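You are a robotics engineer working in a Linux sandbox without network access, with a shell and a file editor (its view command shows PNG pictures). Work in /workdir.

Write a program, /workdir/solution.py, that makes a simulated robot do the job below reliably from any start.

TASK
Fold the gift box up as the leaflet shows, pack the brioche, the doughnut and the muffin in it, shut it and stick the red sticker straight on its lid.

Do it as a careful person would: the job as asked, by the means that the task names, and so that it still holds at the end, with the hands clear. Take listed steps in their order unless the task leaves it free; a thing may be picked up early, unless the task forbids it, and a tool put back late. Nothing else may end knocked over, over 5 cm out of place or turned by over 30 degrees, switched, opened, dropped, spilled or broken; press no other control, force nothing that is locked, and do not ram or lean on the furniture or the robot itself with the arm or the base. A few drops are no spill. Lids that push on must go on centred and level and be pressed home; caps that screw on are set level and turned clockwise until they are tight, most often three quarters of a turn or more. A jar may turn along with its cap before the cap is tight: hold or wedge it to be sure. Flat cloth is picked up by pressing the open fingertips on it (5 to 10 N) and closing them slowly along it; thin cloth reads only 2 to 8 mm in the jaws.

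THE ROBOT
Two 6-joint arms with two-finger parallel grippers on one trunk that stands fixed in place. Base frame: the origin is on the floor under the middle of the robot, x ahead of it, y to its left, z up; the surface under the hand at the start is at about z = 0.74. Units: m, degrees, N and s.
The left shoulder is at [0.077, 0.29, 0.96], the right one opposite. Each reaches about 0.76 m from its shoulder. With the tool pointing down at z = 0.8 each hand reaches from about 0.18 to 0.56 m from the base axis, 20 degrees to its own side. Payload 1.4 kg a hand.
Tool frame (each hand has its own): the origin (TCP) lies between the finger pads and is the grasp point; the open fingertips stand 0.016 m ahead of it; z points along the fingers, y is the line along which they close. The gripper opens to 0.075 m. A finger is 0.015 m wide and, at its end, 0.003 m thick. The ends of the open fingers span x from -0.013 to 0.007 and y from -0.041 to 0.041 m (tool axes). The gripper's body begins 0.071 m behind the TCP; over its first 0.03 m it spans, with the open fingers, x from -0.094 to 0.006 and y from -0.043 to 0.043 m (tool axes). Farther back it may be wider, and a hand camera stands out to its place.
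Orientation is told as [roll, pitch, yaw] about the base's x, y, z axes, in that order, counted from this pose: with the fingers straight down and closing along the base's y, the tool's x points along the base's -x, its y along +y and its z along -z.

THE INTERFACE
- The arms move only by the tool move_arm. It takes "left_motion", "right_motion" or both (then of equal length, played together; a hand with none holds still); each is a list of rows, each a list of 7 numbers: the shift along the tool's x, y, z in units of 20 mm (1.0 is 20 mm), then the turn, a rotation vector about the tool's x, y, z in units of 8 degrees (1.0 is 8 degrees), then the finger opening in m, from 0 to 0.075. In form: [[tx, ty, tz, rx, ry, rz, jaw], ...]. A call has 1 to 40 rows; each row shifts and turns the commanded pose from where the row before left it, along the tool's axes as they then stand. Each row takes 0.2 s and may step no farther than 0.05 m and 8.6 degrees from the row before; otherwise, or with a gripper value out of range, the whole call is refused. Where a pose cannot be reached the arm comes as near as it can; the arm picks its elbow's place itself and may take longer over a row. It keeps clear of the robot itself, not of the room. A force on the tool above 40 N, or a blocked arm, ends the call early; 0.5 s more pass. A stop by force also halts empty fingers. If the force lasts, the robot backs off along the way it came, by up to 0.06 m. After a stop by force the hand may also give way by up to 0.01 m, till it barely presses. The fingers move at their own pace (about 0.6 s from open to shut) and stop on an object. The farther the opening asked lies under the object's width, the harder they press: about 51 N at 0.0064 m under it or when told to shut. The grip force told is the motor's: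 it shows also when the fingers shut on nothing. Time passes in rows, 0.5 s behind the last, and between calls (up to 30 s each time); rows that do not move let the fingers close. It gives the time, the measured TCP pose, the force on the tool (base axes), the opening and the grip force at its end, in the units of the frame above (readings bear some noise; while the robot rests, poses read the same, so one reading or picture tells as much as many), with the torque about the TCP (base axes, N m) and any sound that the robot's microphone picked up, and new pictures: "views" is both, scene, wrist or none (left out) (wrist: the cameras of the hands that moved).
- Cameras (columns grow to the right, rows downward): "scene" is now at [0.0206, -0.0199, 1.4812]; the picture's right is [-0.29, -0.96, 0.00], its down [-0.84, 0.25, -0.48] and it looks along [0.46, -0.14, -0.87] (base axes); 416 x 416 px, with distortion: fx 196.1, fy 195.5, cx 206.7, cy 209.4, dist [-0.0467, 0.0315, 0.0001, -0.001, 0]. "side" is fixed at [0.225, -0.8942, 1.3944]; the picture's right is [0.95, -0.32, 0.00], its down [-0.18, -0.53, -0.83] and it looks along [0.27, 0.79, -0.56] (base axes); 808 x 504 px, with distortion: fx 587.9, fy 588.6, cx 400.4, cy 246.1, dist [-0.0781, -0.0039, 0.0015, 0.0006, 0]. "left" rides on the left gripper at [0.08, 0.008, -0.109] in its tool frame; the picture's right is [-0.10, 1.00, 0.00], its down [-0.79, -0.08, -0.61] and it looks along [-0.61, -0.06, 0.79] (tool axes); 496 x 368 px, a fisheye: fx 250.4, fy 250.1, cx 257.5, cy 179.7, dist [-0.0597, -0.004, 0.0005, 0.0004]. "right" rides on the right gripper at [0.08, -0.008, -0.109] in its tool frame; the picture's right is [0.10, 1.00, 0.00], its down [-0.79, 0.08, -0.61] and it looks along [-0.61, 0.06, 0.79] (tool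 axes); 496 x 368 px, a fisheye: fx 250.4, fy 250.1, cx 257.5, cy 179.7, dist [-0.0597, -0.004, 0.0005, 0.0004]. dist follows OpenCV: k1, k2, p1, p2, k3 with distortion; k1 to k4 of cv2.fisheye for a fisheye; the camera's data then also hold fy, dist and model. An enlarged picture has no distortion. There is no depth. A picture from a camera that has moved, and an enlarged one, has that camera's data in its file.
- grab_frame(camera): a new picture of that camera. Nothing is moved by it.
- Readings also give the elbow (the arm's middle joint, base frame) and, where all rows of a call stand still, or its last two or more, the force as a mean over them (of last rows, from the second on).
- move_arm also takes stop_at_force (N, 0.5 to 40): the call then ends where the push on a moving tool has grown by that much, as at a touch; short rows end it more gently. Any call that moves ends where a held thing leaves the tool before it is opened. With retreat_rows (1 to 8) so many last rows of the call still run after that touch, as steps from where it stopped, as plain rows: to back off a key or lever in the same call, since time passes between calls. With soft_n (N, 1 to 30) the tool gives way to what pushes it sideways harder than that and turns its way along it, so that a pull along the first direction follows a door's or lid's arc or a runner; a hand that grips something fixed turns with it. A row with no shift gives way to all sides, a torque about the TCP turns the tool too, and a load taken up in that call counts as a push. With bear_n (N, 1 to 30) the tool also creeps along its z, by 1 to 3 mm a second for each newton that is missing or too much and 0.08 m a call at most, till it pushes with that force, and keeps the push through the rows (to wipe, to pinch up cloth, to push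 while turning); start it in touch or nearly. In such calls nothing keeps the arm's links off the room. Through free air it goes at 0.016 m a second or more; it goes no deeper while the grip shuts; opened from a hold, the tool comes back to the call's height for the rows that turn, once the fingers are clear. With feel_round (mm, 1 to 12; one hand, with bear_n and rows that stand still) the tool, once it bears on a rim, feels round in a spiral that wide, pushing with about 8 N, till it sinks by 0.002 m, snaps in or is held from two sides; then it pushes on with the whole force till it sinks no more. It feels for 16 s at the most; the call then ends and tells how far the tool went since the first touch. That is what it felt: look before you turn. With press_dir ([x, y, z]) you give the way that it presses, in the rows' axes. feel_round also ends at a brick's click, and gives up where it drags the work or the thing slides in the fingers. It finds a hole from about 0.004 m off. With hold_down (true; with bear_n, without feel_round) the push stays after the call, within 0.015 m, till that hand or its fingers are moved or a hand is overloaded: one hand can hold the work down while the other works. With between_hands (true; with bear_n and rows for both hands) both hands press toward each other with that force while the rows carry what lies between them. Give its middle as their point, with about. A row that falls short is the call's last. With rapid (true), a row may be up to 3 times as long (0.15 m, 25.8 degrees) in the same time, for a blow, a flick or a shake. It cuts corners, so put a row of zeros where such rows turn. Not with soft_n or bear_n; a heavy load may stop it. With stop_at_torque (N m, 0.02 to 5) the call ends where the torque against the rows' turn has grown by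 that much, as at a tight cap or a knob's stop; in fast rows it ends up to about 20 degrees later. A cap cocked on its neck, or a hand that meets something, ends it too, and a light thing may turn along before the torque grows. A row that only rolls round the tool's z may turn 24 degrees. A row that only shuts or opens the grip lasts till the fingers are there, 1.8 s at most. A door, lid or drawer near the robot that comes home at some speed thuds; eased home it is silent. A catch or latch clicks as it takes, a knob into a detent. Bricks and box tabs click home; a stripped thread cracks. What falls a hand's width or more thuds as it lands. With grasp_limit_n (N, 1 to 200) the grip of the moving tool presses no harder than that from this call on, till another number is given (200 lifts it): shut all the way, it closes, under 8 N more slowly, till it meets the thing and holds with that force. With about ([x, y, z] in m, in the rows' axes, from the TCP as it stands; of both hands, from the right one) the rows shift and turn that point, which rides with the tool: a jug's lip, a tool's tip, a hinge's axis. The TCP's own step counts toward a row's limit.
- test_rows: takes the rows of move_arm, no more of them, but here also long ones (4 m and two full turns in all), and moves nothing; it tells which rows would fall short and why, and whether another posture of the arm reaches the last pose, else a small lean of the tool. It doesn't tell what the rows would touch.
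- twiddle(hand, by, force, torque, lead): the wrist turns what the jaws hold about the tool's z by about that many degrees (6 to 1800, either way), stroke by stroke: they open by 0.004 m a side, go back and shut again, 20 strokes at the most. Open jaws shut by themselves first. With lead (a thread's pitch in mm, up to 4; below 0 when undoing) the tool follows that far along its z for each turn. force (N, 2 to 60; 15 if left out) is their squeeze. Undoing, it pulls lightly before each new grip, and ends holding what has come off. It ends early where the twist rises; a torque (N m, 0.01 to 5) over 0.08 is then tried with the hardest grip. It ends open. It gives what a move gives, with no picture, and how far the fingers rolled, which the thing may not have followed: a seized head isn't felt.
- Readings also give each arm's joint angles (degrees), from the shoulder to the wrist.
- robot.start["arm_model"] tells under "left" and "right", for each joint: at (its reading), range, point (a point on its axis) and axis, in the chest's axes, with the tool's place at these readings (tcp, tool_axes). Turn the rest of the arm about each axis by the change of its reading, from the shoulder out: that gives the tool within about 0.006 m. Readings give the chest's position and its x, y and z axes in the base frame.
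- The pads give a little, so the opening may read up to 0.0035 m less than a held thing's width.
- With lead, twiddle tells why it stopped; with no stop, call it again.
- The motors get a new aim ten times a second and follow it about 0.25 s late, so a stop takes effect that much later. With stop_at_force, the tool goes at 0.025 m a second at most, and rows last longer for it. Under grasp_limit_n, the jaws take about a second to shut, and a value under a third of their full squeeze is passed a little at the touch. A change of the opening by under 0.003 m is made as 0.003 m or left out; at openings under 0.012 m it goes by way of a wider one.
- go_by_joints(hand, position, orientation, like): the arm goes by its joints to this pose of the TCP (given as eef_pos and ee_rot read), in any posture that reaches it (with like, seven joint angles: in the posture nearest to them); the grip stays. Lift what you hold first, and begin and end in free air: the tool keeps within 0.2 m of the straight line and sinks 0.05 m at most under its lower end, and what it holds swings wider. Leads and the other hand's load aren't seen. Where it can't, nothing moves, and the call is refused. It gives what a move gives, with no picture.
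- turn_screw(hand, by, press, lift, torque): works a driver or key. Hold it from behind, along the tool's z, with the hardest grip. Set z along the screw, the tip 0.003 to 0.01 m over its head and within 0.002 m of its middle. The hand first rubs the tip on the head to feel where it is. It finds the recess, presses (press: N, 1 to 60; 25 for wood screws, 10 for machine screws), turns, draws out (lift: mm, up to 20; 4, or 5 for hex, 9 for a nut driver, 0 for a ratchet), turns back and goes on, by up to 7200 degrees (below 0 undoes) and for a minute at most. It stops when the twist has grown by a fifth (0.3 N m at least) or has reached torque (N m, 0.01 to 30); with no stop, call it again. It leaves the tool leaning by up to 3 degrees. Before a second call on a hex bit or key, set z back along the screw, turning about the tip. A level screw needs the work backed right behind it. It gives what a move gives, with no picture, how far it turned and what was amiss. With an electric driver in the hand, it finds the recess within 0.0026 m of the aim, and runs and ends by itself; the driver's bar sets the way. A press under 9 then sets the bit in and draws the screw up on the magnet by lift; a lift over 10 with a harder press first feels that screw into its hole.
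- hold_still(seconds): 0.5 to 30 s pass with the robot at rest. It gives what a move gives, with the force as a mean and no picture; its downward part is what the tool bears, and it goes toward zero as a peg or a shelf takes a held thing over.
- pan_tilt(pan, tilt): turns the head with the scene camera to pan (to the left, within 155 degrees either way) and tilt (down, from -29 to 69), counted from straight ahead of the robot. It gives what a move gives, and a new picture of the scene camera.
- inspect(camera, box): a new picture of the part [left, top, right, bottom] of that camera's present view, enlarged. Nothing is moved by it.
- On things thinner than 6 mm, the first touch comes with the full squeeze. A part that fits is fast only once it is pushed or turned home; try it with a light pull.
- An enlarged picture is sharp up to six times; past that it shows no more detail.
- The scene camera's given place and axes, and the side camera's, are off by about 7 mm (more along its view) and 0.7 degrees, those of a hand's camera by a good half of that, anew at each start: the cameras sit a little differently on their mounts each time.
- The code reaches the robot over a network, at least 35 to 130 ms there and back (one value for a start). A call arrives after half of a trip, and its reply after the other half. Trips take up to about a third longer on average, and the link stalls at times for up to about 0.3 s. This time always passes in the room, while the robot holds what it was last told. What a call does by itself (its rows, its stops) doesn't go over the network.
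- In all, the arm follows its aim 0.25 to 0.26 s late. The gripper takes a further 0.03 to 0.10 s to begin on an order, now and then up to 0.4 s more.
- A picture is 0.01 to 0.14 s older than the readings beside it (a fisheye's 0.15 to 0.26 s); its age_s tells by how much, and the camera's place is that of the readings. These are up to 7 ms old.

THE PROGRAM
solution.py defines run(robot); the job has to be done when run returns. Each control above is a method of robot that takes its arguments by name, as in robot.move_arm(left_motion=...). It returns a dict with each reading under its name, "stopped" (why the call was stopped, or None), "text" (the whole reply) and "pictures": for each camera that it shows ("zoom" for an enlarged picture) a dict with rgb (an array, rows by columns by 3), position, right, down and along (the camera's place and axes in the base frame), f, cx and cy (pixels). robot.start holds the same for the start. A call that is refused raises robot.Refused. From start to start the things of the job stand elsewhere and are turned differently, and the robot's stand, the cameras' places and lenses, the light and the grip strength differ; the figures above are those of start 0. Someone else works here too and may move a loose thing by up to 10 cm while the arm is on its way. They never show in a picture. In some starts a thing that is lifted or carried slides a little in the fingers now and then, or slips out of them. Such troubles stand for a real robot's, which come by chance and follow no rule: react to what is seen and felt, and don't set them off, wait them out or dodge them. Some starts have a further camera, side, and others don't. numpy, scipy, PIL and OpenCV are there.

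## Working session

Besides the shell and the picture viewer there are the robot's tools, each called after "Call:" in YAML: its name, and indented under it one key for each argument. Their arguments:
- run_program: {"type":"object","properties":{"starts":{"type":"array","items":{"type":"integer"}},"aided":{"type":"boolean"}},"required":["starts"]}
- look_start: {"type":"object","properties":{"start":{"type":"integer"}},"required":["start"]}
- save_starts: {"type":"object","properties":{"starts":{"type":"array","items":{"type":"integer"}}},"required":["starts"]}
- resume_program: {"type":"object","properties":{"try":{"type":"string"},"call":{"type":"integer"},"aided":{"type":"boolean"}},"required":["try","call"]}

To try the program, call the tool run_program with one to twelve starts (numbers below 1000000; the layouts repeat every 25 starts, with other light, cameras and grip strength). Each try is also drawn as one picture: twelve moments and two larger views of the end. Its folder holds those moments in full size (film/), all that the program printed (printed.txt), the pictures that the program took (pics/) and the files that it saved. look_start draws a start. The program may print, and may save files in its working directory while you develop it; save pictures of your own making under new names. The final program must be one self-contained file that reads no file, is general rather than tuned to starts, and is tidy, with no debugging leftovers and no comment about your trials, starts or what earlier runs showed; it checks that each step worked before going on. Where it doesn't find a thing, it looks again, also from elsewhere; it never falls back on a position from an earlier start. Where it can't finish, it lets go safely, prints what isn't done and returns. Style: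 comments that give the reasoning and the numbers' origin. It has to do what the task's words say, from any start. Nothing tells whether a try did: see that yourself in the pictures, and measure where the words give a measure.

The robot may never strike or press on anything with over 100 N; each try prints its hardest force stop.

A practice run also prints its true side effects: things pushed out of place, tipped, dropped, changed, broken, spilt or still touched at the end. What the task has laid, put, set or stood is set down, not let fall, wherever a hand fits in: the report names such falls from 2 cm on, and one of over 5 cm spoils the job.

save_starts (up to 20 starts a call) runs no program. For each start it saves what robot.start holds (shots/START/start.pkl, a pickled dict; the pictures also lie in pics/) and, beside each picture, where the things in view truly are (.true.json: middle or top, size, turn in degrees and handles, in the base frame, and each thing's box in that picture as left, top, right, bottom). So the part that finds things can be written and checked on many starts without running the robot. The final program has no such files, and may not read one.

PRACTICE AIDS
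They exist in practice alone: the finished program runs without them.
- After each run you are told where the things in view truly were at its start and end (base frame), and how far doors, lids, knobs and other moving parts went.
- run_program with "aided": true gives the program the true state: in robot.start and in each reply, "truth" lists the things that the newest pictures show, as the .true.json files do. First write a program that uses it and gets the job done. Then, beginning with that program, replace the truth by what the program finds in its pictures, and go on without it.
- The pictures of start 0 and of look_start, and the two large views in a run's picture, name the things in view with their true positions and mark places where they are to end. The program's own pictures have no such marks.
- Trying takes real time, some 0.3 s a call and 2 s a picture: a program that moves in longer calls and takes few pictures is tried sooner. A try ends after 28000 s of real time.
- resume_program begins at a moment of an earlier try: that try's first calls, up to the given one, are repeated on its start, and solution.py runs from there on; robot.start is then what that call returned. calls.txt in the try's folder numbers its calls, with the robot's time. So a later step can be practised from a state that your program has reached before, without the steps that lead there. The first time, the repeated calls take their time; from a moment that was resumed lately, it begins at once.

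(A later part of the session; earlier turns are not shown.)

```bash
cd /workdir; cat src/c_station.py src/d_fold.py src/d_sides.py
```

```text
# ---------------------------------------------------------------- where on the table to work

ORIGIN = Box(np.eye(3), vec(0, 0, TABLE))


def ease(side, q, jaw, room):
    """The margin, in degrees, with which a hand takes postures. A millimetre of room counts as a degree."""
    margin = joint_margin(q)
    reached = margin > -8
    margin[reached] = np.minimum(margin[reached], room.clearance(side, q[reached], jaw, table=False) * 1000)
    return margin


def find_station(box, aims, outline, things, edge, turns=np.arange(-75, 76, 7.5)):
    """The place for the box, not far from where it is, at which the hands reach all the aims
    with ease while the outline (mm, box's axes) is clear of things and the base is on the table.
    Returns the place and its cost."""
    x, y, angle = (a.ravel() for a in np.meshgrid(np.arange(0.27, 0.52, 0.01), np.arange(-0.2, 0.201, 0.015), turns))
    R = np.concatenate([turn(np.outer(np.radians(angle), W)), box.R[None]])
    p = np.vstack([np.c_[x, y, x * 0 + TABLE], box.p])
    margin, room = np.full(len(p), 18.0), Room(things)
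    for side, goal in aims:
        good = margin > -8
        q = joints(side, p[good] + R[good] @ (goal.p - ORIGIN.p), R[good] @ goal.R)
        margin[good] = np.minimum(margin[good], ease(side, q, goal.jaw, room))
        if goal.wrench.any():
            # The robot refuses a command that would meet its plate, even if the hand never gets there.
            wrench = np.hstack([R[good] @ goal.wrench[:3], R[good] @ goal.wrench[3:]])
            centres, radii = arm_balls(side, q + wind_up(side, q, wrench), goal.jaw)
            margin[good] = np.fmin(margin[good], (plate_gap(centres) - radii).min(-1) * 1000)
    R, p, margin = R[margin > -8], p[margin > -8], margin[margin > -8]
    if not len(p):
        return box, np.inf
    corners = p[:, None] + np.einsum("nij,kj->nki", R, [(u, v, 0) for u in (-0.052, 0.052) for v in (-0.116, 0.116)])
    overhang = np.maximum(edge + 0.01 - corners[..., 0].min(1), 0)
    gap = cKDTree(things[:, :2]).query((p[:, None] + np.einsum("nij,kj->nki", R, outline / 1000))[..., :2])[0].min(1)
    way = np.linalg.norm(p - box.p, axis=1) + 0.15 * np.linalg.norm(rotvec(R @ box.R.T), axis=1)
    cost = (18 - margin)**2 / 20 + (np.maximum(0.03 - gap, 0) * 1000)**2 / 30 + overhang * 400 + way * 15 + 4 * (way > 0)
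    best = np.argmin(cost)
    return Box(R[best], p[best], box.angles), cost[best]


# ---------------------------------------------------------------- the moves, as aims in the box's axes

def pinch_aim(box, side, roll, press):
    """One fingertip presses on the base while the other pad carries the front wall's edge up."""
    now = box.angles["front"]
    inner = 70 - 56.2 * cos(now)
    # The edge keeps its place on the pad, since the pad's friction is far above the wall's slope.
    angle = roll + np.degrees(np.arcsin(min(0.95, sin(now) + inner / 56.2 * sin(roll))))
    jaw = inner * cos(roll) + 56.2 * cos(angle - roll)
    R = tool(sin(roll) * U + cos(roll) * W, side * U)
    return aim(box, (inner - 52, 35 * side, 1.5), R, jaw, side, -press * W)


def tipping_aim(box, side, tip_up, front, depth=32, jaw=0, press=0):
    """The front wall so many mm deep in the jaws, while the base is tipped up about the back crease."""
    hinge, tipped = 52 * U, rot(V, tip_up)
    R = tipped @ rot(V, front) @ tool(-cos(38) * U + sin(38) * side * V, side * W)
    tip = hinge + tipped @ (box.on("front", depth - 108, 100 * side, front=front) - hinge)
    return aim(box, tip, R, jaw, 0, -press * W, at=hinge + 30 * U + 90 * side * V)


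def pin_aim(box, side, u, force):
    """Shut fingers press the side of the blank on the table, leaning out of the front wall's way."""
    return aim(box, (u, 98 * side, 1.5), tool(W + 0.5 * side * V, -side * U), 0, 0, -force * W)


class Folding:
    def approach(self, hand, goal, *hinges, back=0.03):
        """Travels to just short of the goal, checks there where the hand truly is, and goes on."""
        hand.travel(goal.backed(back))
        self.look(hand, *hinges)

    def press(self, hand, goal):
        self.approach(hand, goal, back=0.025)
        hand.move(goal.backed(0.006))
        hand.settle()
        hand.move(goal.backed(0), goal, step=0.01)
        self.note("pressed", hand)

    def station(self, aims, outline):
        return find_station(self.box, aims, outline[::7], self.obstacles(), self.edge)

    def carry(self, hand, target, lift=0.004):
        """Takes the box, which the hand holds, to another place."""
        box, held = self.box, hand.goal
        if np.allclose(target.p, box.p) and np.allclose(target.R, box.R):
            return
        places = [(box.p, box.R)] + between(box.p, box.R, target.p, target.R, 0.02, 5)
        hand.move(*[held.carried(box, Box(R, p + lift * W)) for p, R in places], held.carried(box, target))
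        hand.settle([W])
        self.box = Box(target.R, target.p, box.angles)
        print("carried to", target.p * 1000, heading(target.R))

    def lift_front(self, hand):
        box, side = self.box, hand.side
        flat = box.angles["front"] < 4
        closed = pinch_aim(box, side, 0, 0)
        start = closed.moved(-0.0025 * box.R[:, 0]).opened(0.075)
        self.approach(hand, start)
        hand.move(start.backed(0.008))
        hand.settle()
        self.look(hand)
        tips = box.local(start.p) - 16 * W
        hand.move(aim(box, tips, box.R.T @ start.R, 75, 0, -24 * W, at=tips + (15 if flat else 33) * U), step=0.01)
        hand.grip(0, 9)
        self.note("shut", hand)
        hand.move(*[pinch_aim(box, side, roll, 22).opened(0) for roll in np.linspace(0, 22 if flat else 26, 7)[1:]], step=0.01)
        self.note("rolled", hand)
        if not flat:
            self.call("hold_still", seconds=2)
        hand.jaw = min(0.075, hand.width() + 0.003)
        hand.move(hand.goal.moved(0.005 * W).opened(hand.jaw), start.moved(0.05 * W + 0.005 * box.R[:, 0]))

    def slide(self, target):
        """Drags the flat blank towards a place under a fingertip of each hand, by 50 degrees at most."""
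        box, room = self.box, Room(self.obstacles())
        swing = np.clip(wrap(heading(target.R) - heading(box.R)), -50, 50)
        places = [(box.p, box.R)] + between(box.p, box.R, target.p, rot(W, swing) @ box.R, 0.012, 4)
        p, R = (np.array(column) for column in zip(*places))

        def presses(side, spot, lean):
            tips = p + R @ vec(*spot, 1.5) / 1000
            axes = tool(W + lean * unit(vec(0.06, 0.3 * side, TABLE) - tips.mean(0)), rot(W, 20 * side) @ V)
            # The soft arm has to be told of the table's friction, or it would stay 20 mm behind.
            pushes = [-6 * W] + [-6 * W + 4 * unit(b - a + 1e-9) for a, b in zip(tips, tips[1:])]
            lever = axes @ fingertip(0, 0)
            path = [Aim(tip - lever, axes, 0, np.r_[push, np.cross(lever, push)]) for tip, push in zip(tips, pushes)]
            return path, min(15, ease(side, joints(side, tips - lever, axes), 0, room).min()) - 8 * lean

        def merit(pair):
            (left, left_ease), (right, right_ease) = pair
            apart = min(a.p[1] - b.p[1] for a, b in zip(left, right))
            return min(left_ease, right_ease, (apart - 0.19) * 300) + 10 * np.linalg.norm(left[0].p - right[0].p)

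        # A big panel would spread the push to its corners, where the table's friction has more lever.
        spots = [(u, k * v) for u, v in ((-78, 135), (78, 135), (0, 145), (0, 203), (165, 128)) for k in (1, -1)]
        options = [[presses(side, spot, lean) for spot in spots for lean in (0.15, 0.4, 0.7)] for side in self.hands]
        best = max(((left, right) for left in options[0] for right in options[1]), key=merit)
        paths = {hand: path for hand, (path, _) in zip(self.hands.values(), best)}
        print("spots", [box.local(path[0].p) for path in paths.values()], merit(best))
        for hand, path in paths.items():
            self.approach(hand, path[0], back=0.015)
            hand.move(path[0].backed(0.008))
            hand.settle()
        self.move({hand: [path[0].backed(0), *path] for hand, path in paths.items()}, step=0.015)
        self.box = Box(R[-1], p[-1], box.angles)
        for hand in paths:
            self.note("slid", hand)
        self.move({hand: [path[-1].moved(0.04 * W)] for hand, path in paths.items()}, step=0.015)

    def raise_walls(self):
        def aims(side):
            return [(side, pinch_aim(ORIGIN, side, 22, 0)), (side, tipping_aim(ORIGIN, side, 0, 66, jaw=62).backed(0.03)),
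                    (side, tipping_aim(ORIGIN, side, 78, 26)), (side, tipping_aim(ORIGIN, side, 55, 0, 74, 75)),
                    (-side, pin_aim(ORIGIN, -side, 84, 0))]

        outline = (ORIGIN.surface() - ORIGIN.p) * 1000
        for _ in range(5):
            (target, cost), side = min(((self.station(aims(side), outline), side) for side in (1, -1)), key=lambda x: x[0][1])
            print("station", side, target.p * 1000, heading(target.R), cost)
            if np.allclose(target.p, self.box.p):
                break
            self.slide(target)
            self.survey()
        hand = self.hands[side]
        self.park(self.hands[-side])
        for _ in range(8):
            if self.box.angles["front"] > 26:
                break
            self.lift_front(hand)
            self.note("rest")
            self.survey()
        self.park(hand)
        return hand

    def fold_back(self, hand):
        box, side, other = self.box, hand.side, self.hands[-hand.side]
        at = lambda *args, **more: tipping_aim(box, side, *args, **more)
        self.press(other, pin_aim(box, -side, 84, 12))
        start = at(0, 66, jaw=62).moved(box.R @ vec(-0.004, 0, -0.002))
        self.approach(hand, start)
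        hand.move(start)
        hand.settle()
        self.note("open", hand)
        hand.move(at(0, 66), step=0.002, grip=15)
        hand.grip(0)
        self.note("grasped", hand)
        hand.move(at(12, 66), at(28, 57), at(45, 46), at(62, 36), at(78, 26), step=0.015)
        hand.settle(most=3)
        self.call("hold_still", seconds=3)
        self.note("first", hand)
        self.snap()
        hand.lag = np.zeros(6)
        hand.move(at(60, 30), at(42, 33))
        hand.grip(75)
        self.note("open", hand)
        hand.move(at(55, 0, 74, 75), step=0.015)
        hand.settle()
        self.note("deep", hand)
        self.snap()
        hand.grip(0, 15)
        self.note("shut", hand)
        hand.move(at(70, 0, 74), grip=200)
        self.note("70", hand)
        other.move(other.goal.backed(0.03), step=0.015)
        self.box = Box(box.R @ rot(V, 70), box.world(52 * U - 52 * rot(V, 70) @ U), {"back": 70})
        self.park(other)
        self.box = box
        hand.move(at(88, 0, 74))
        lying = Box(rot(V, 90), vec(0.052, 0, 0.052), {"back": 90})
        aims = [(side, tipping_aim(ORIGIN, side, k, 0, 74)) for k in (88, 153)]
        self.carry(hand, self.station(aims, lying.surface() * 1000)[0])
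        self.note("carried", hand)
        box = self.box
        hand.move(at(95, 0, 74, press=6), at(120, 0, 74, press=6), at(140, 0, 74, press=8), at(151, 0, 74, press=9))
        self.note("147", hand)
        hand.settle([W], 5, 0.004, 1)
        self.call("hold_still", seconds=6)
        self.note("held", hand)
        self.snap()
        hand.lag = np.zeros(6)
        hand.move(at(120, 0, 74, press=4), at(90, 0, 74, press=1))
        self.note("90", hand)
        hand.grip(60)
        self.note("open", hand)
        self.snap()
        hand.move(at(88, 15, 32, 60), step=0.015)
        hand.grip(0)
        self.note("shallow", hand)
        aims = [(side, tipping_aim(ORIGIN, side, *angles)) for angles in ((88, 0), (0, 88), (0, 136))]
        self.carry(hand, self.station(aims, lying.surface() * 1000)[0])
        box = self.box
        hand.move(at(60, 30), at(30, 60), at(0, 88, press=3), step=0.02)
        hand.settle([W])
        box.angles.update(front=88, back=70)
        self.note("down", hand)


def leaning(side, outward, forward=0):
    """Tool axes with the jaws along the box's u and the camera inward; the hand leans out to its
    side, and toward the lid, by so many degrees."""
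    return rot(V, forward) @ rot(U, -side * outward) @ tool(W, -side * U)


def hold_aim(box, side, front, jaw=0, press=0):
    """The upright front wall in the jaws, 30 mm deep, on the hand's own side."""
    R = rot(V, front - 90) @ rot(U, -side * 25) @ tool(W, side * U)
    return aim(box, box.on("front", -78, 55 * side, front=front), R, jaw, 0, -press * W)


def ear_aim(box, side, wall, angle, off=5, force=0):
    """Shut fingers on the outside of an ear, 34 mm from its crease. At the back ear the hand leans
    out round the lid's wing, and then away from the lid."""
    name, end = f"{wall}_ear{SIDE_NAME[side]}", 1 if wall == "back" else -1
    height = np.interp(angle, (40, 130), (30, 15))
    tip, onward = (box.on(name, end * (52 + height), 147.5 * side, lift, **{name: angle}) for lift in (-off, 1 - off))
    if wall == "back":
        R = leaning(side, np.interp(angle, (40, 110), (38, 20)), np.interp(angle, (10, 100), (0, -23)))
    else:
        R = leaning(side, 22, np.interp(angle, (60, 145), (-12, 4)))
    return aim(box, tip, R, 0, 0, force * (onward - tip))


def nudge_aim(box, side, back, off=5):
    """Shut fingers behind the top of the open lid."""
    return aim(box, box.on("tuck", 238, 70 * side, -off, back=back, lid=0, tuck=0), leaning(side, 25), 0)


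def flap_aim(box, side, v, z, lean, jaw=0, push=(0, 0, 0)):
    """The outer fingertip at a place beside the box, with the jaws across the side wall."""
    R = rot(U, -side * lean) @ rot(V, -25) @ tool(W, V)
    return aim(box, (-15, v * side, z), R, jaw, side, vec(*push) * (1, side, 1))


class Sides:
    def set_front(self, hand):
        """Turns the front wall, which the hand holds, well past upright, and lets it spring back."""
        box, side = self.box, hand.side
        at = lambda *args, **more: tipping_aim(box, side, 0, *args, **more)
        hand.move(at(100, press=5), at(118, press=6), at(136, press=7))
        hand.settle([W], 4, 0.003, 1)
        self.call("hold_still", seconds=5)
        self.note("over", hand)
        hand.lag = np.zeros(6)
        hand.move(at(110, press=4), at(82, press=1))
        hand.grip(40)
        hand.move(hand.goal.moved(0.045 * W))
        box.angles.update(front=80, back=63)
        self.note("front set", hand)
        self.hold(hand)

    def hold(self, hand):
        box, side = self.box, hand.side
        self.approach(hand, hold_aim(box, side, 87, 40), "front", back=0.045)
        hand.move(hold_aim(box, side, 87, 40))
        hand.settle()
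        if hand.grip(0) < 0.2:
            print("empty?")
        box.angles["front"] = 87
        self.note("holding", hand)

    def fold_ear(self, hand, wall):
        box, side = self.box, hand.side
        name = f"{wall}_ear{SIDE_NAME[side]}"
        start = ear_aim(box, side, wall, 0, 16)
        self.approach(hand, start, "back", back=0.04)
        start = ear_aim(box, side, wall, 0, 16)
        hand.move(start)
        hand.settle()
        goals = []
        for angle in np.linspace(10, 150, 11):
            # The push on the back ear first draws its wall upright and in the end leans it back.
            box.angles["back"] = np.interp(angle, (10, 40, 100, 150), (78, 86, 86, 80)) if wall == "back" else box.angles["back"]
            goals.append(ear_aim(box, side, wall, angle, force=0.5 + angle / 120))
        hand.move(*goals, step=0.012)
        hand.settle()
        self.call("hold_still", seconds=4)
        self.note(name, hand)
        hand.lag = np.zeros(6)
        hand.move(*[ear_aim(box, side, wall, angle) for angle in (130, 110, 90, 70)], step=0.015)
        hand.move(hand.goal.backed(0.05))
        box.angles[name] = 88
        self.note("rest", hand)

    def draw_lid(self, hand):
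        """The lid's weight has opened the back wall, whose ear would then prop up the side's top."""
        box, side = self.box, hand.side
        start = nudge_aim(box, side, box.angles["back"], 22)
        hand.travel(start.moved(0.04 * W))
        hand.move(start, *[nudge_aim(box, side, k) for k in (85, 92, 100)], step=0.012)
        hand.settle()
        self.note("drawn", hand)
        hand.move(nudge_aim(box, side, 83, 12), nudge_aim(box, side, 83, 12).moved(0.04 * W), step=0.012)
        box.angles.update(back=83, lid=6)
        self.note("rest", hand)

    def roll_side(self, hand):
        box, side, holder = self.box, hand.side, self.hands[-hand.side]
        at = lambda *args, **more: flap_aim(box, side, *args, **more)
        clicks = self.clicks
        held, pivot, R = holder.goal, box.world((0, -116 * side, 0)), rot(box.R[:, 0], 7 * side)
        self.approach(hand, at(255, 16, 50), back=0.02)
        holder.move(held.carried(box, Box(R @ box.R, pivot + R @ (box.p - pivot))))
        holder.settle([W], 3)
        hand.move(at(255, 14, 50))
        hand.settle()
        self.note("rolled", holder)
        hand.move(at(200, 14, 50), step=0.015)
        holder.lag = np.zeros(6)
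        holder.move(held, held, held, held.pushing(-18 * W))
        self.note("under", hand)
        hand.move(at(180, 34, 50), at(174, 38, 50, 48), at(151, 42, 52, 48), step=0.008)
        self.note("up", hand)
        hand.move(at(120, 42, 52, 48, (0, -2, 0)), step=0.008)
        self.note("in", hand)
        hand.move(*[at(119, 42, lean, 40 + lean / 6, (0, -1.5, -1)) for lean in (38, 25, 12, 0)], degrees=4)
        hand.settle()
        self.note("over", hand)
        self.lock_side(hand, clicks)

    def lock_side(self, hand, clicks):
        box, side = self.box, hand.side
        at = lambda *args, **more: flap_aim(box, side, *args, **more)
        hand.move(at(118, 38, 0, 32), at(118, 30, 0, 26), at(118, 15, 0, 26), step=0.005)
        self.note("low", hand)
        hand.grip(0, 30)
        self.note("squeezed", hand)
        hand.grip(12)
        hand.move(at(118, 32, 0, 12))
        self.note("up", hand)
        hand.grip(0, 15)
        for z, force in ((30, 8), (26, 14), (22, 16), (20, 19), (18, 22)):
            if self.clicks >= clicks + 2:
                break
            hand.move(at(113.5, z, 0, 0, (0, 0, -force)), step=0.01)
            self.note("pushed", hand)
        self.leave_side(hand)

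    def leave_side(self, hand):
        box, side = self.box, hand.side
        hand.move(hand.goal.backed(0))
        hand.grip(30)
        self.note("open", hand)
        hand.move(hand.goal.moved(0.07 * W))
        self.note("rest", hand)
        box.angles.update({name + SIDE_NAME[side]: 90 for name in ("outer", "top", "inner", "front_ear", "back_ear")})

    def let_go(self, hand):
        hand.lag = np.zeros(6)
        hand.move(hand.goal.backed(0))
        hand.grip(40)
        hand.move(hand.goal.backed(0.045))

    def build_side(self, hand, box_open=True):
        side, holder = hand.side, self.hands[-hand.side]
        upright = Box(ORIGIN.R, ORIGIN.p, {**self.box.angles, "back": 85})
        aims = [(side, ear_aim(upright, side, wall, angle)) for wall in ("back", "front") for angle in (0, 80, 150)]
        aims += [(side, flap_aim(upright, side, *place)) for place in ((272, 28, 50), (255, 14, 50), (120, 42, 50), (117, 14, 0, 0, (0, 0, -20)))]
        aims += [(side, nudge_aim(upright, side, 75, 22).moved(0.04 * W))]
        aims += [(-side, hold_aim(upright, -side, 87))]
        self.park(hand)
        target, cost = self.station(aims, (upright.surface() - ORIGIN.p) * 1000)
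        print("station", cost)
        self.carry(holder, target)
        holder.move(holder.goal.pushing(-18 * W))
        self.survey()
        for wall in ("back", "front"):
            self.fold_ear(hand, wall)
        self.check("ears")
        if box_open:
            self.draw_lid(hand)
        self.roll_side(hand)
```

```bash
cd /workdir; cat src/d_top.py src/d_vignette.py src/e_job.py dev/aid.py
```

```text
def across(side, outward, forward=0):
    """Like leaning, but with the camera outward."""
    return rot(V, forward) @ rot(U, -side * outward) @ tool(W, side * U)


def pastry_aim(place, yaw, height=0, jaw=34):
    """The hand round a pastry. It leans by 35 degrees, which keeps it clear of the open lid."""
    return Aim(vec(*place[:2], TABLE + 0.021 + height / 1000), rot(W, yaw) @ rot(V, -35) @ tool(W, V), jaw / 1000)


def tuck_aim(box, side, angle, jaw=0, press=0):
    """The tuck flap 25 mm deep in the jaws."""
    tip = box.on("tuck", 235, 30 * side, tuck=angle)
    return aim(box, tip, across(side, 20, 90 - box.angles["back"] - box.angles["lid"] - angle), jaw,
               0, -press * W, at=box.on("lid", 209.3, 30 * side))


def wing_aim(box, side, angle, off=3):
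    """The front finger on the outside of a wing, and the rear finger behind the lid."""
    name = "wing" + SIDE_NAME[side]
    tip = box.on(name, 160, 143 * side, -off, **{name: angle})
    jaw = box.on("lid", 160, 0)[0] - tip[0] + np.interp(angle, (90, 140), (12, 4))
    return aim(box, tip, leaning(side, 52), np.clip(jaw, 20, 70), side)


def backstop_aim(box, side, off=0, force=0):
    """The flat side of the shut fingers behind the back wall; the hand lies out past the lid."""
    R = rot(W, -side * 3) @ rot(U, -side * 62) @ tool(W, V)
    return aim(box, (58.5 + off, 42 * side, 36), R, 0, 0, -force * U)


def tucking_aim(box, side, lid, tuck, off=1):
    """The front fingertip on the outside of the tuck flap and the rear one on the lid. The forces
    are those of the two creases."""
    tip = box.on("tuck", 240, -35 * side, -off, lid=lid, tuck=tuck)
    push = np.interp(tuck, (45, 110), (0, 2.5)) * rot(V, -lid - tuck) @ -U + lid / 28 * rot(V, -lid) @ -U
    R = across(side, 15, -np.clip(lid - 32, 0, 36))
    return aim(box, tip, R, np.interp(tuck, (60, 100), (50, 36)), -side, push)


def lid_aim(box, side, lid, press=0):
    """The rear finger on the lid, and the front finger clear of the box."""
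    return aim(box, box.on("lid", 180, -35 * side, -1, lid=lid), across(side, 15, -5), 60, side, -press * W)


class Lid:
    def best_yaw(self, hand, *places):
        room, yaws = self.room(hand), np.arange(-120, 46, 15)
        goals = [pastry_aim(place, yaw, height) for yaw in yaws for place in places for height in (12, 70)]
        q = joints(hand.side, np.array([goal.p for goal in goals]), np.array([goal.R for goal in goals]))
        return yaws[np.argmax(np.minimum(ease(hand.side, q, 0.07, room), 20).reshape(len(yaws), -1).min(1) - np.abs(yaws + 15) / 20)]

    def take(self, hand, name, *later):
        place = vec(*self.things[name]["centre"])
        self.skip = name
        yaw = self.best_yaw(hand, place, *later)
        hand.travel(pastry_aim(place, yaw, 60, 72))
        self.hand_view(hand)
        hand.move(pastry_aim(place, yaw, 15, 72))
        hand.settle()
        hand.move(pastry_aim(place, yaw, 0, 72), step=0.015)
        hand.settle()
        hand.grip(34, 4)
        self.note(f"taken {yaw} f={hand.value('grasp_force')}", hand)
        hand.move(pastry_aim(place, yaw, 18), step=0.01)
        print(name, (vec(*self.things[name]["centre"]) - hand.pose()[0]) * 1000, hand.value('grasp_force'))
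        return place, yaw

    def set_down(self, hand, place, yaw, floor=0):
        hand.move(pastry_aim(place, yaw, floor + 12), step=0.02)
        hand.settle()
        hand.move(pastry_aim(place, yaw, floor), step=0.008)
        self.note(f"put f={hand.value('grasp_force')}", hand)
        print(self.skip, (vec(*self.things[self.skip]["centre"]) - hand.pose()[0]) * 1000)
        hand.grip(58, 4)
        hand.move(pastry_aim(place, yaw, 70, 58), step=0.02)
        self.skip = None

    def shift(self, name, target):
        hand = self.hands[1]
        place, yaw = self.take(hand, name, target)
        hand.move(pastry_aim(target, yaw, 18))
        self.set_down(hand, target, yaw)

    def pack(self, name, v):
        hand, box = self.hands[1], self.box
        place, yaw = self.take(hand, name)
        hand.move(pastry_aim(place, yaw, 48))
        yaw, slot = heading(box.R), box.world((-5, v, 0))
        hand.travel(pastry_aim(box.world((-25, 170, 0)), yaw, 66))
        hand.move(pastry_aim(box.world((-15, v, 0)), yaw, 68))
        self.look(hand)
        self.set_down(hand, slot, yaw, 1.5)
        self.note("packed", hand)

    def bend_tuck(self, hand):
        box, side = self.box, hand.side
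        self.approach(hand, tuck_aim(box, side, 0, 50), "lid", back=0.045)
        hand.move(tuck_aim(box, side, 0, 50))
        hand.settle()
        hand.grip(0)
        self.note("pinched", hand)
        hand.move(*[tuck_aim(box, side, angle, press=6) for angle in np.linspace(0, 84, 11)])
        hand.settle()
        self.call("hold_still", seconds=3)
        self.note("bent", hand)
        hand.lag = np.zeros(6)
        hand.move(*[tuck_aim(box, side, angle, press=press) for angle, press in ((68, 5), (56, 3), (45, 0))])
        hand.grip(30)
        hand.move(hand.goal.backed(0.04))
        box.angles["tuck"] = 45
        self.note("rest", hand)

    def bend_wing(self, hand):
        box, side = self.box, hand.side
        name = "wing" + SIDE_NAME[side]
        at = lambda *args: wing_aim(box, side, *args)
        self.approach(hand, at(box.angles[name], 20), "lid", name, back=0.035)
        start = box.angles[name]
        hand.move(at(start, 20))
        hand.settle()
        hand.move(*[at(angle) for angle in (*np.arange(start, 90, 12), 100, 113, 126, 140)], step=0.012)
        hand.grip(0, 15)
        self.call("hold_still", seconds=0.5)
        self.note("squeezed", hand)
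        hand.move(*[at(angle) for angle in (140, 120, 100, 80)], at(80).backed(0.045), step=0.015)
        box.angles[name] = 95
        self.note("rest", hand)

    def shut(self, hand):
        box, side, other = self.box, hand.side, self.hands[-hand.side]
        at = lambda *args, **more: tucking_aim(box, side, *args, **more)
        stop = lambda *args: backstop_aim(box, -side, *args)
        other.jaw = 0
        self.approach(other, stop(14), back=0.03)
        other.move(stop(10), stop(3), step=0.015)
        other.settle()
        self.note("backstop", other)
        self.approach(hand, at(box.angles["lid"], box.angles["tuck"], off=10), "lid", "tuck", back=0.035)
        lid, tuck = box.angles["lid"], box.angles["tuck"]
        print("seen", lid, tuck)
        hand.move(at(lid, tuck, off=8))
        hand.settle()
        hand.move(*[at(angle, tuck + 12) for angle in np.linspace(lid, 48, 6)], step=0.015)
        other.move(stop(0))
        hand.settle()
        self.note("48", hand)
        for lid, tuck in ((50, 76), (51, 92), (52, 103), (53, 108), (57, 108), (61, 108), (65, 108), (70, 106)):
            self.move({hand: [at(lid, tuck)], other: [stop(0, (tuck - 60) / 30)]}, step=0.008)
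            self.note(f"{lid} {tuck}", hand)
            hand.catch_up(most=3)
            other.catch_up()
            if lid == 53:
                box.angles.update(lid=lid, tuck=tuck)
                self.look(hand, "lid", "tuck")
                print("seen", box.angles["lid"], box.angles["tuck"])
        other.lag = np.zeros(6)
        self.move({hand: [lid_aim(box, side, 72, 2)], other: [stop(2)]}, step=0.008)
        self.note("70", hand)
        hand.move(lid_aim(box, side, 80, 3), lid_aim(box, side, 90, 6), step=0.008)
        self.call("hold_still", seconds=6)
        self.note("90", hand)
        hand.move(lid_aim(box, side, 90).moved(0.06 * W), step=0.012)
        box.angles.update(lid=90, tuck=88)
        other.move(stop(15), stop(15).backed(0.05))
        self.note("rest", hand)


def tab_aim(frame, hold, u, z, jaw=0, finger=1, push=(0, 0, 0)):
    """The lower fingertip near the sticker's end. The jaws slope by 45 degrees, since the arm cannot
    come in flatter at every feeder; hold tells the camera's side and how the hand leans sideways."""
    side, lean = hold
    return aim(frame, (u, 0, z), rot(V, -45) @ rot(U, lean) @ tool(W, side * U), jaw, -side * finger, push)


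def dab_aim(box, side, u, v, z=0, force=0, lean=35):
    """Shut fingers on the shut lid."""
    return aim(box, (u, v, 57.5 + z), across(side, lean), 0, 0, -force * W)


class Sticker:
    def spot_sticker(self, hand, frame, shift=0.01, degrees=3):
        """The sticker's frame as the hand's camera sees it."""
        view = self.hand_view(hand).move(*hand.mount).move(*hand.pose()[::-1])
        seen, share = fit_sticker(view, frame, self.balls(), shift, degrees)
        print("sticker", frame.local(seen.p), np.degrees(rotvec(frame.R.T @ seen.R)), share)
        if share < 0.5:
            raise Trouble(f"the {hand.name} camera does not find the sticker")
        return seen

    def take_sticker(self, hand, frame, hold):
        at = lambda *args: tab_aim(frame, hold, *args)
        hand.travel(at(-34, -12, 36).backed(0.04))
        frame = self.spot_sticker(hand, frame)
        hand.move(at(-36, -12, 36).backed(0.01))
        hand.settle()
        frame = self.spot_sticker(hand, frame, 0.004, 1.5)
        hand.move(at(-36, -12, 36), at(-26, -12, 36), step=0.01)
        hand.settle()
        self.tell("under")
        hand.move(at(-21, -3, 18), at(-18.5, 5, 4), step=0.004)
        hand.grip(0)
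        self.tell("shut")
        hand.move(at(-24, 20), step=0.004)
        self.tell("peel")
        hand.move(at(-25, 50), at(-40, 80), step=0.008)
        self.tell("off")


# ---------------------------------------------------------------- the job

class Job(Folding, Sides, Lid, Sticker):
    def __init__(self, robot):
        self.robot, self.state = robot, robot.start
        self.hands = {side: Hand(self, side) for side in (1, -1)}
        self.box, self.pastries, self.feeder = None, [], None
        self.clicks = self.jolts = 0

    def call(self, name, **arguments):
        reply = getattr(self.robot, name)(**arguments)
        if "left_eef_pos" in reply:
            self.state = reply
        self.clicks += "".join(re.findall(r"heard: (.*)", reply["text"])).count("click")
        return reply

    def move(self, goals, step=0.03, degrees=7.5, grip=None):
        """Takes one hand or both through their goals, in step. grip limits the squeeze."""
        before = {hand: (hand.command, hand.jaw, hand.goal) for hand in goals}
        rows, ends = {hand: [] for hand in goals}, []
        try:
            for stage in zip(*goals.values()):
                for hand, goal in zip(goals, stage):
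                    rows[hand] += hand.rows_to(goal, step, degrees)
                ends.append(max(map(len, rows.values())))
                for hand in goals:
                    rows[hand] += [[0] * 6 + [hand.jaw]] * (ends[-1] - len(rows[hand]))
        except Trouble:
            for hand in goals:
                hand.command, hand.jaw, hand.goal = before[hand]
            raise
        for hand in goals:
            hand.limit = grip or hand.limit
        for start in range(0, ends[-1], 40):
            row = self.send({hand: rows[hand][start:start + 40] for hand in goals})
            if row is not None:
                stage = np.searchsorted(ends, start + row, "right")
                return self.move({hand: path[stage:] for hand, path in goals.items()}, step, degrees)

    def send(self, rows):
        """Plays rows. Returns the row from which they have to be played again, if any."""
        motions = {hand.name + "_motion": np.array(part).tolist() for hand, part in rows.items()}
        reply = self.call("move_arm", grasp_limit_n=max(hand.limit for hand in rows), **motions)
        why = reply["stopped"] or "".join(re.findall(r".*out of reach.*", reply["text"]))
        if not why:
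            self.jolts = 0
            return None
        row = int(re.search(r"row (\d+)", why).group(1)) - 1
        for hand, part in rows.items():
            hand.jaw = part[row][6]
            hand.restart()
        # Neither a panel that slides between the fingers nor a jolt to the holding hand is a reason to give up.
        self.jolts += 1
        harmless = "left the tool" in why or not any(f"{hand.name} hand" in why for hand in rows)
        if self.jolts > 6 or not harmless:
            raise Trouble(f"an arm stopped: {why}")
        for hand in set(self.hands.values()) - set(rows):
            if f"{hand.name} hand" in why:
                goal = hand.goal
                hand.restart()
                hand.move(goal)
        return row

    def balls(self):
        """Both arms as balls, a little smaller than for keeping clear, to tell what they hide."""
        arms = [arm_balls(side, joints(side, *hand.pose()), hand.width()) for side, hand in self.hands.items()]
        return np.vstack([centres for centres, _ in arms]), np.hstack([radii for _, radii in arms])

    def hand_view(self, hand, crop=None):
        """A picture of the hand's camera, in the tool's axes."""
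        if crop is None:
            view = View(self.call("grab_frame", camera=hand.name)["pictures"][hand.name])
        else:
            view = View(self.call("inspect", camera=hand.name, box=[int(n) for n in crop])["pictures"]["zoom"])
        p, R = hand.reading()
        return view.move(R.T, -R.T @ p)

    def calibrate(self, hand):
        """Finds from the open fingertips, dark over the bright card, how the camera sits on the hand."""
        # The corner of each fingertip that stands out in the picture, in the tool's axes.
        tips = np.array([(0.0055, k * (hand.width() / 2 + 0.0015), 0.016) for k in (-1, 1)])
        column, row = self.hand_view(hand).project(tips.mean(0))
        view = self.hand_view(hand, (column - 100, row - 74, column + 100, row + 74))
        grey = cv2.GaussianBlur(view.rgb.max(2).astype(np.float32), (0, 0), 0.8)
        size, found = int(0.016 * view.focal[0] / 0.15), []
        for column, row in np.round(view.project(tips)).astype(int):
            left, top = max(0, column - size), max(0, row - size)
            patch = grey[top:row + int(1.5 * size), left:column + size]
            bright, dark = np.percentile(patch[:size // 3], 30), np.percentile(patch[-size // 2:], 15)
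            finger = (patch < min((bright + dark) / 2, 1.5 * dark + 15)).astype(np.uint8)
            _, labels, stats, _ = cv2.connectedComponentsWithStats(finger)
            rows, columns = np.nonzero(labels == 1 + np.argmax(stats[1:, 4]))
            found.append((left + columns[rows < rows.min() + size / 14].mean(), top + rows.min() - 0.5))
        rays, gap = view.rays(found), tips[1] - tips[0]
        normal = unit(np.cross(*rays))
        seen_gap = unit(gap - normal * (gap @ normal)) * np.linalg.norm(gap)
        depth = np.linalg.lstsq(np.c_[-rays[0], rays[1]], seen_gap, rcond=None)[0][0]
        R = turn(np.cross(unit(seen_gap), unit(gap)))
        hand.mount = R, tips[0] - R @ (view.p + depth * rays[0])

    def look(self, hand, *hinges):
        """Corrects where the hand is thought to be, and some hinges, by a picture of the box."""
        p, R = hand.pose()
        view = self.hand_view(hand).move(*hand.mount).move(R, p)
        H = hand.error_map(hand.q())
        doubt = hand.doubt + np.diag(np.r_[[0] * 6, [0.004] * 3, [0.01] * 3]**2)
        before = H @ doubt @ H.T
        spreads = {name: 10 if name in hinges else 2 for name in HINGES}
        box, twist, after, share = fit_box(view, self.box, self.balls(), p, before, spreads)
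        self.debug_look(hand, view, box, twist, after, share)
        if share < 0.3:
            raise Trouble(f"the {hand.name} camera does not find the box")
        gain = doubt @ H.T @ np.linalg.inv(before)
        hand.error = hand.error - gain @ twist
        hand.doubt = doubt - gain @ (before - after[:6, :6]) @ gain.T
        self.box.angles.update({name: box.angles[name] for name in hinges})

    def room(self, hand):
        other = self.hands[-hand.side]
        centres, radii = arm_balls(other.side, other.q(), other.jaw)
        # The robot refuses to bring its arms within some 15 mm of each other.
        return Room(np.vstack([self.box.surface(), self.obstacles()]), (centres, radii + 0.015))

    def park(self, hand):
        hand.travel(Aim(vec(0.29, 0.36 * hand.side, 0.95), tool(W - 0.3 * U, V), hand.jaw))

    def obstacles(self):
        return np.zeros((0, 3))


# ================================================================ development aids
import builtins, pickle, traceback
np.set_printoptions(precision=1, suppress=True, linewidth=200)
_LOG = open('log.txt', 'w')
def print(*a, **k):
    builtins.print(*a, **k, file=_LOG); _LOG.flush()
TRUE = {'front': 'front wall', 'back': 'back wall', 'lid': 'lid', 'tuck': 'tuck flap'}
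for _s in ('left', 'right'):
    for _k, _n in dict(front_ear='front ear', back_ear='back ear', inner='inner wall', outer='outer wall', top='wall top', wing='lid wing').items():
        TRUE[f'{_k}_{_s}'] = f'{_s} {_n}'
def brief(angles, least=2.5):
    return ' '.join(f"{k.replace('_left','L').replace('_right','R').replace('front_ear','fe').replace('back_ear','be')}={v:.0f}" for k, v in angles.items() if abs(v) > least)
class Aided(Job):
    def __init__(self, robot):
        self.true, self.things, self.count, self.rec = {}, {}, 0, []
        super().__init__(robot); self.absorb(robot.start)
        if 'side' in robot.start.get('pictures', {}): self.side_camera = robot.start['pictures']['side']
    def absorb(self, reply):
        for t in reply.get('truth', []): self.things[t['name']] = t
        self.true = {k: self.things['gift box ' + n]['now'] for k, n in TRUE.items() if 'gift box ' + n in self.things}
    def call(self, name, **k):
        r = super().call(name, **k); self.absorb(r); self.count += 1
        if r.get('stopped') or 'out of reach' in r['text'] or any(w in r['text'].lower() for w in ('sound', 'click', 'heard', 'thud', 'leant')):
            print('   !!', [l[:150] for l in r['text'].split('\n') if not l.startswith(('left_', 'right_', 'chest', 'head', 'clock', 'left joints', 'right joints', 'stops so far', 'truth'))][:3])
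        return r
    def true_box(self):
        t = self.things['gift box']
        return Box(rot(W, t['yaw'] + 90), vec(*t['centre'][:2], TABLE), self.true)
    def survey(self, *a, **k):
        if self.box is not None: self.snap()
        self.box = self.true_box()
    @property
    def edge(self): return self.__dict__.setdefault('_edge', self.things['brioche']['centre'][0] - .095)
    def obstacles(self):
        t = self.things['red sticker']; Y = rot(W, t['yaw'] + 90)
        g = self.__dict__.setdefault('_g', np.mgrid[-.035:.11:.015, -.06:.061:.015, 0:.076:.025].reshape(3, -1).T @ Y.T + vec(*t['centre'][:2], TABLE))
        P = [vec(*self.things[n]['centre']) + vec(x, y, z) for n in ('brioche', 'doughnut', 'muffin') if n in self.things and n != self.__dict__.get('skip') for x, y in ((.032, 0), (-.032, 0), (0, .032), (0, -.032)) for z in (-.01, .022)]
        return np.vstack([g, P, [(self.edge + .46 + z * .55, y, TABLE + z) for y in np.arange(-.4, .4, .015) for z in np.arange(0, .25, .02)]])
    def note(self, tag, h=None):
        t = self.things.get('gift box'); s = ''
        if h: s = f'err{(self.box.R.T @ (h.pose()[0] - h.goal.p) * 1000).round(0)} w={h.width() * 1000:.1f} F{(self.box.R.T @ h.force()).round(0)}'
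        if t: s += f" box{self.box.local(vec(*t['centre'])).round(0)} {wrap(t['yaw'] + 90 - heading(self.box.R)):.0f} t{t['tilt']:.0f}"
        print(f"#{self.count} {self.state['clock']:.0f}", tag if isinstance(tag, str) else round(tag), s, brief(self.true), ' '.join('tab%s' % Box(ORIGIN.R, ORIGIN.p, self.true).on('inner' + n, 0, 233.2 * k)[1:] for k, n in SIDE_NAME.items() if self.true.get('inner' + n, 0) > 70)); self.check(None)
    def keep(self, kind, view, **k):
        self.rec.append(dict(kind=kind, count=self.count, data=view.data, p=view.p, R=view.R, balls=self.balls(), box=(self.box.R, self.box.p, dict(self.box.angles)), true=dict(self.true), tbox=self.things.get('gift box'), **k))
        pickle.dump(self.rec, open('rec.pkl', 'wb'))
    def debug_look(self, hand, view, box, twist, after, share):
        self.keep(hand.name, view, tcp=hand.pose()[0])
        if share < .55 or np.abs(twist[:3]).max() > .006: print(f'   look {hand.name} share {share:.2f} d', -twist[:3] * 1000, -np.degrees(twist[3:]), 'sd', np.sqrt(np.diag(after)[:3]) * 1000, brief({k: box.angles[k] - self.true.get(k, 0) for k in HINGES}, 3))
    def snap(self, half=0.27):
        if not hasattr(self, 'wide'): self.wide = View(self.call('pan_tilt', pan=0, tilt=64)['pictures']['scene'])
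        P = self.box.world((50, 0, 30)); c, r = self.wide.project(P); d = half * self.wide.focal[0] / np.linalg.norm(P - self.wide.p)
        self.keep('scene', View(self.call('inspect', camera='scene', box=[int(c - d), int(r - d), int(c + d), int(r + d)])['pictures']['zoom']))
    def side(self, half=0.25):
        v = View(self.side_camera); P = self.box.world((20, 0, 50)); c, r = v.project(P); d = half * v.focal[0] / np.linalg.norm(P - v.p)
        self.call('inspect', camera='side', box=[int(max(0, c - d)), int(max(0, r - .62 * d)), int(min(807, c + d)), int(min(503, r + .62 * d))])
    def check(self, tag=''):
        d = {k: v for k, v in self.__dict__.items() if k not in ('robot', 'hands', 'rec', 'box', 'wide')}
        d['state'] = {k: v for k, v in self.state.items() if k != 'pictures'}
        pack = lambda v: ('@' + type(v).__name__, v.__dict__) if isinstance(v, (Aim, Box, View)) else v
        d['box'], d['wide'] = pack(self.box), pack(self.__dict__.get('wide'))
        hands = {s: {k: pack(v) for k, v in h.__dict__.items() if k != 'job'} for s, h in self.hands.items()}
        pickle.dump((d, hands), open(f'ck_{self.count}.pkl', 'wb')); tag is None or print('CHECKPOINT', self.count, tag)
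    def restore(self, run, count):
        def unpack(v):
            if isinstance(v, tuple) and len(v) == 2 and isinstance(v[0], str) and v[0][0] == '@':
                o = object.__new__(globals()[v[0][1:]]); o.__dict__.update(v[1]); return o
            return v
        d, hands = pickle.load(open(f'/workdir/runs/{run}/ck_{count}.pkl', 'rb'))
        self.__dict__.update({k: unpack(v) for k, v in d.items() if v is not None})
        for s, h in hands.items(): self.hands[s].__dict__.update({k: unpack(v) for k, v in h.items()})
    def start_up(self):
        self.survey()
        for s, h in self.hands.items():
            self.park(self.hands[-s])
            h.travel(aim(self.box, (-10, 15 * s, 95), self.box.R.T @ tool(W - .2 * U, V), 75)); self.calibrate(h); self.look(h)
def run(robot):
    j = Aided(robot)
    try: experiment(j, j.hands[1], j.hands[-1])
    except Exception: print(traceback.format_exc()[-450:]); j.note('X')
def _zoom(j, P, half=.09):
    v = View(j.side_camera); c, r = v.project(P); d = half * v.focal[0] / np.linalg.norm(P - v.p)
    j.call('inspect', camera='side', box=[int(c - d), int(r - .7 * d), int(c + d), int(r + .7 * d)])
def _tell(j, tag, pic=True):
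    R = j.hands[-1]; t = j.things['red sticker']; p, Rr = R.pose(); B = j.true_box()
    print(j.count, tag, 'err', (p - R.goal.p) * 1000, 'w %.1f' % (R.width() * 1000), 'F', R.force(), 'inhand', (vec(*t['centre']) - p) @ Rr * 1000, 'onbox', B.local(vec(*t['centre'])), 'yaw', wrap(t['yaw'] + 90 - heading(B.R)), 'tilt', t['tilt'], t['foot_top_z'], 'box', j.box.local(B.p), 'lid', j.true.get('lid')); j.check(None)
    if pic: j.hand_view(R)
Aided.zoom, Aided.tell = _zoom, _tell
```

```bash
cd /workdir; for n in 18 19 23 24 25 26; do echo "#### e$n"; cat dev/e$n.py; done; ls dev runs
```

```text
#### e18
def experiment(j, L, R):
    j.start_up()
    h = j.raise_walls(); j.check('ladder')
    j.fold_back(h); j.side(); j.snap(); j.note('end'); j.check('back')
#### e19
def experiment(j, L, R):
    j.restore('028_start18', 172); j.survey()
    up = Box(ORIGIN.R, ORIGIN.p, j.box.angles)
    t, cost = j.station([(1, tipping_aim(ORIGIN, 1, 0, k)) for k in (88, 136)], (up.surface() - ORIGIN.p) * 1000); print(cost); j.carry(L, t)
    j.set_front(L); j.snap(); j.check('front')
    j.build_side(R); j.side(); j.snap(); j.note('end')
#### e23
def experiment(j, L, R):
    j.restore('040_start18', 258)
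    j.shift('muffin', vec(.545, .265)); j.shift('doughnut', vec(.475, .265)); j.shift('brioche', vec(.26, .27))
    j.build_side(L, False); j.note('sides'); j.park(L)
    up = Box(ORIGIN.R, ORIGIN.p, j.box.angles)
    aims = [(1, pastry_aim(up.world((-5, v, 0)), 0, z, 58)) for v in (-60, 60) for z in (0, 70)] + [(-1, tuck_aim(up, -1, t)) for t in (0, 80)] + [(-1, crease_aim(up, -1, 'tuck', 45, 20).backed(.035))]
    aims += [(s, crease_aim(up, s, 'wing' + SIDE_NAME[s], t)) for s in (1, -1) for t in (0, 140)]
    t, cost = j.station(aims, (up.surface() - ORIGIN.p) * 1000); print(cost); j.carry(R, t)
    j.let_go(R); j.park(R); j.survey()
    for n, v in (('brioche', -60), ('doughnut', 0), ('muffin', 60)):
        j.pack(n, v); print(n, j.box.local(vec(*j.things[n]['centre'])))
    j.park(L); j.survey(); j.note('packed')
    j.bend_tuck(R); j.survey(); j.crease(R, 'tuck', 45, 6); j.park(R); j.side(); j.survey(); j.note('tuck')
#### e24
def experiment(j, L, R):
    j.restore('046_start18', 478)
    j.shut(R); j.park(R); j.side(); j.survey(); j.note('end')
#### e25
def experiment(j, L, R):
    j.restore('050_start18', 493)
    j.shut(R); j.park(R); j.park(L); j.side(); j.survey(); j.call('hold_still', seconds=20); j.note('end')
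#### e26
def experiment(j, L, R):
    j.restore('055_start18', 526)
    t = j.things['red sticker']; F = Box(rot(W, t['yaw'] + 90), vec(*t['centre']))
    j.take_sticker(R, F, (1, 0)); j.zoom(R.pose()[0])
    lid = Box(j.box.R, j.box.world((0, 0, 57.5)))
    R.travel(tab_aim(lid, (1, 0), -4.6, 55)); j.look(R); R.move(tab_aim(lid, (1, 0), -4.6, 50)); R.settle(); j.tell('over'); j.zoom(lid.p, .13)
    L.travel(dab_aim(j.box, 1, 22, 50, 25)); j.look(L); j.snap(.15); j.tell('left', False)
dev:
a1.py
a2.py
a3.py
a4.py
a5.py
a6.py
a7.py
a8.py
a9.py
aid.py
blank_rect.png
boxmodel.py
cal.pkl
ck.py
e1.py
e10.py
e11.py
e12.py
e13.py
e14.py
e15.py
e16.py
e17.py
e18.py
e19.py
e2.py
e20.py
e21.py
e22.py
e23.py
e24.py
e25.py
e26.py
e3.py
e4.py
e5.py
e6.py
e7.py
e8.py
e9.py
ik.py
lay.py
lay25.py
ld.py
lg.sh
lg2.sh
lib0.py
lib1.py
m.png
m1.png
mk.sh
montage.py
probe_fit.py
probe_fit2.py
t1.py
t2.py
t3.py
u.py

runs:
003_start0
004_start0
005_start16
006_start22
007_start21
008_start21
009_start21
010_start21
011_start21
012_start21
013_start21
014_start21
015_start21
016_start21
017_start21
018_start21
019_start21
020_start21
021_start21
022_start21
023_start21
024_start21
025_start0
025_start21
025_start6
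026_start18
027_start18
028_start18
029_start18
030_start18
031_start18
032_start21
033_start18
034_start18
035_start18
036_start18
037_start18
038_start18
039_start18
040_start18
041_start18
042_start18
043_start18
044_start18
045_start18
046_start18
047_start18
048_start18
049_start18
050_start18
051_start18
052_start18
053_start18
054_start18
055_start18
056_start18
057_start18
058_start18
```

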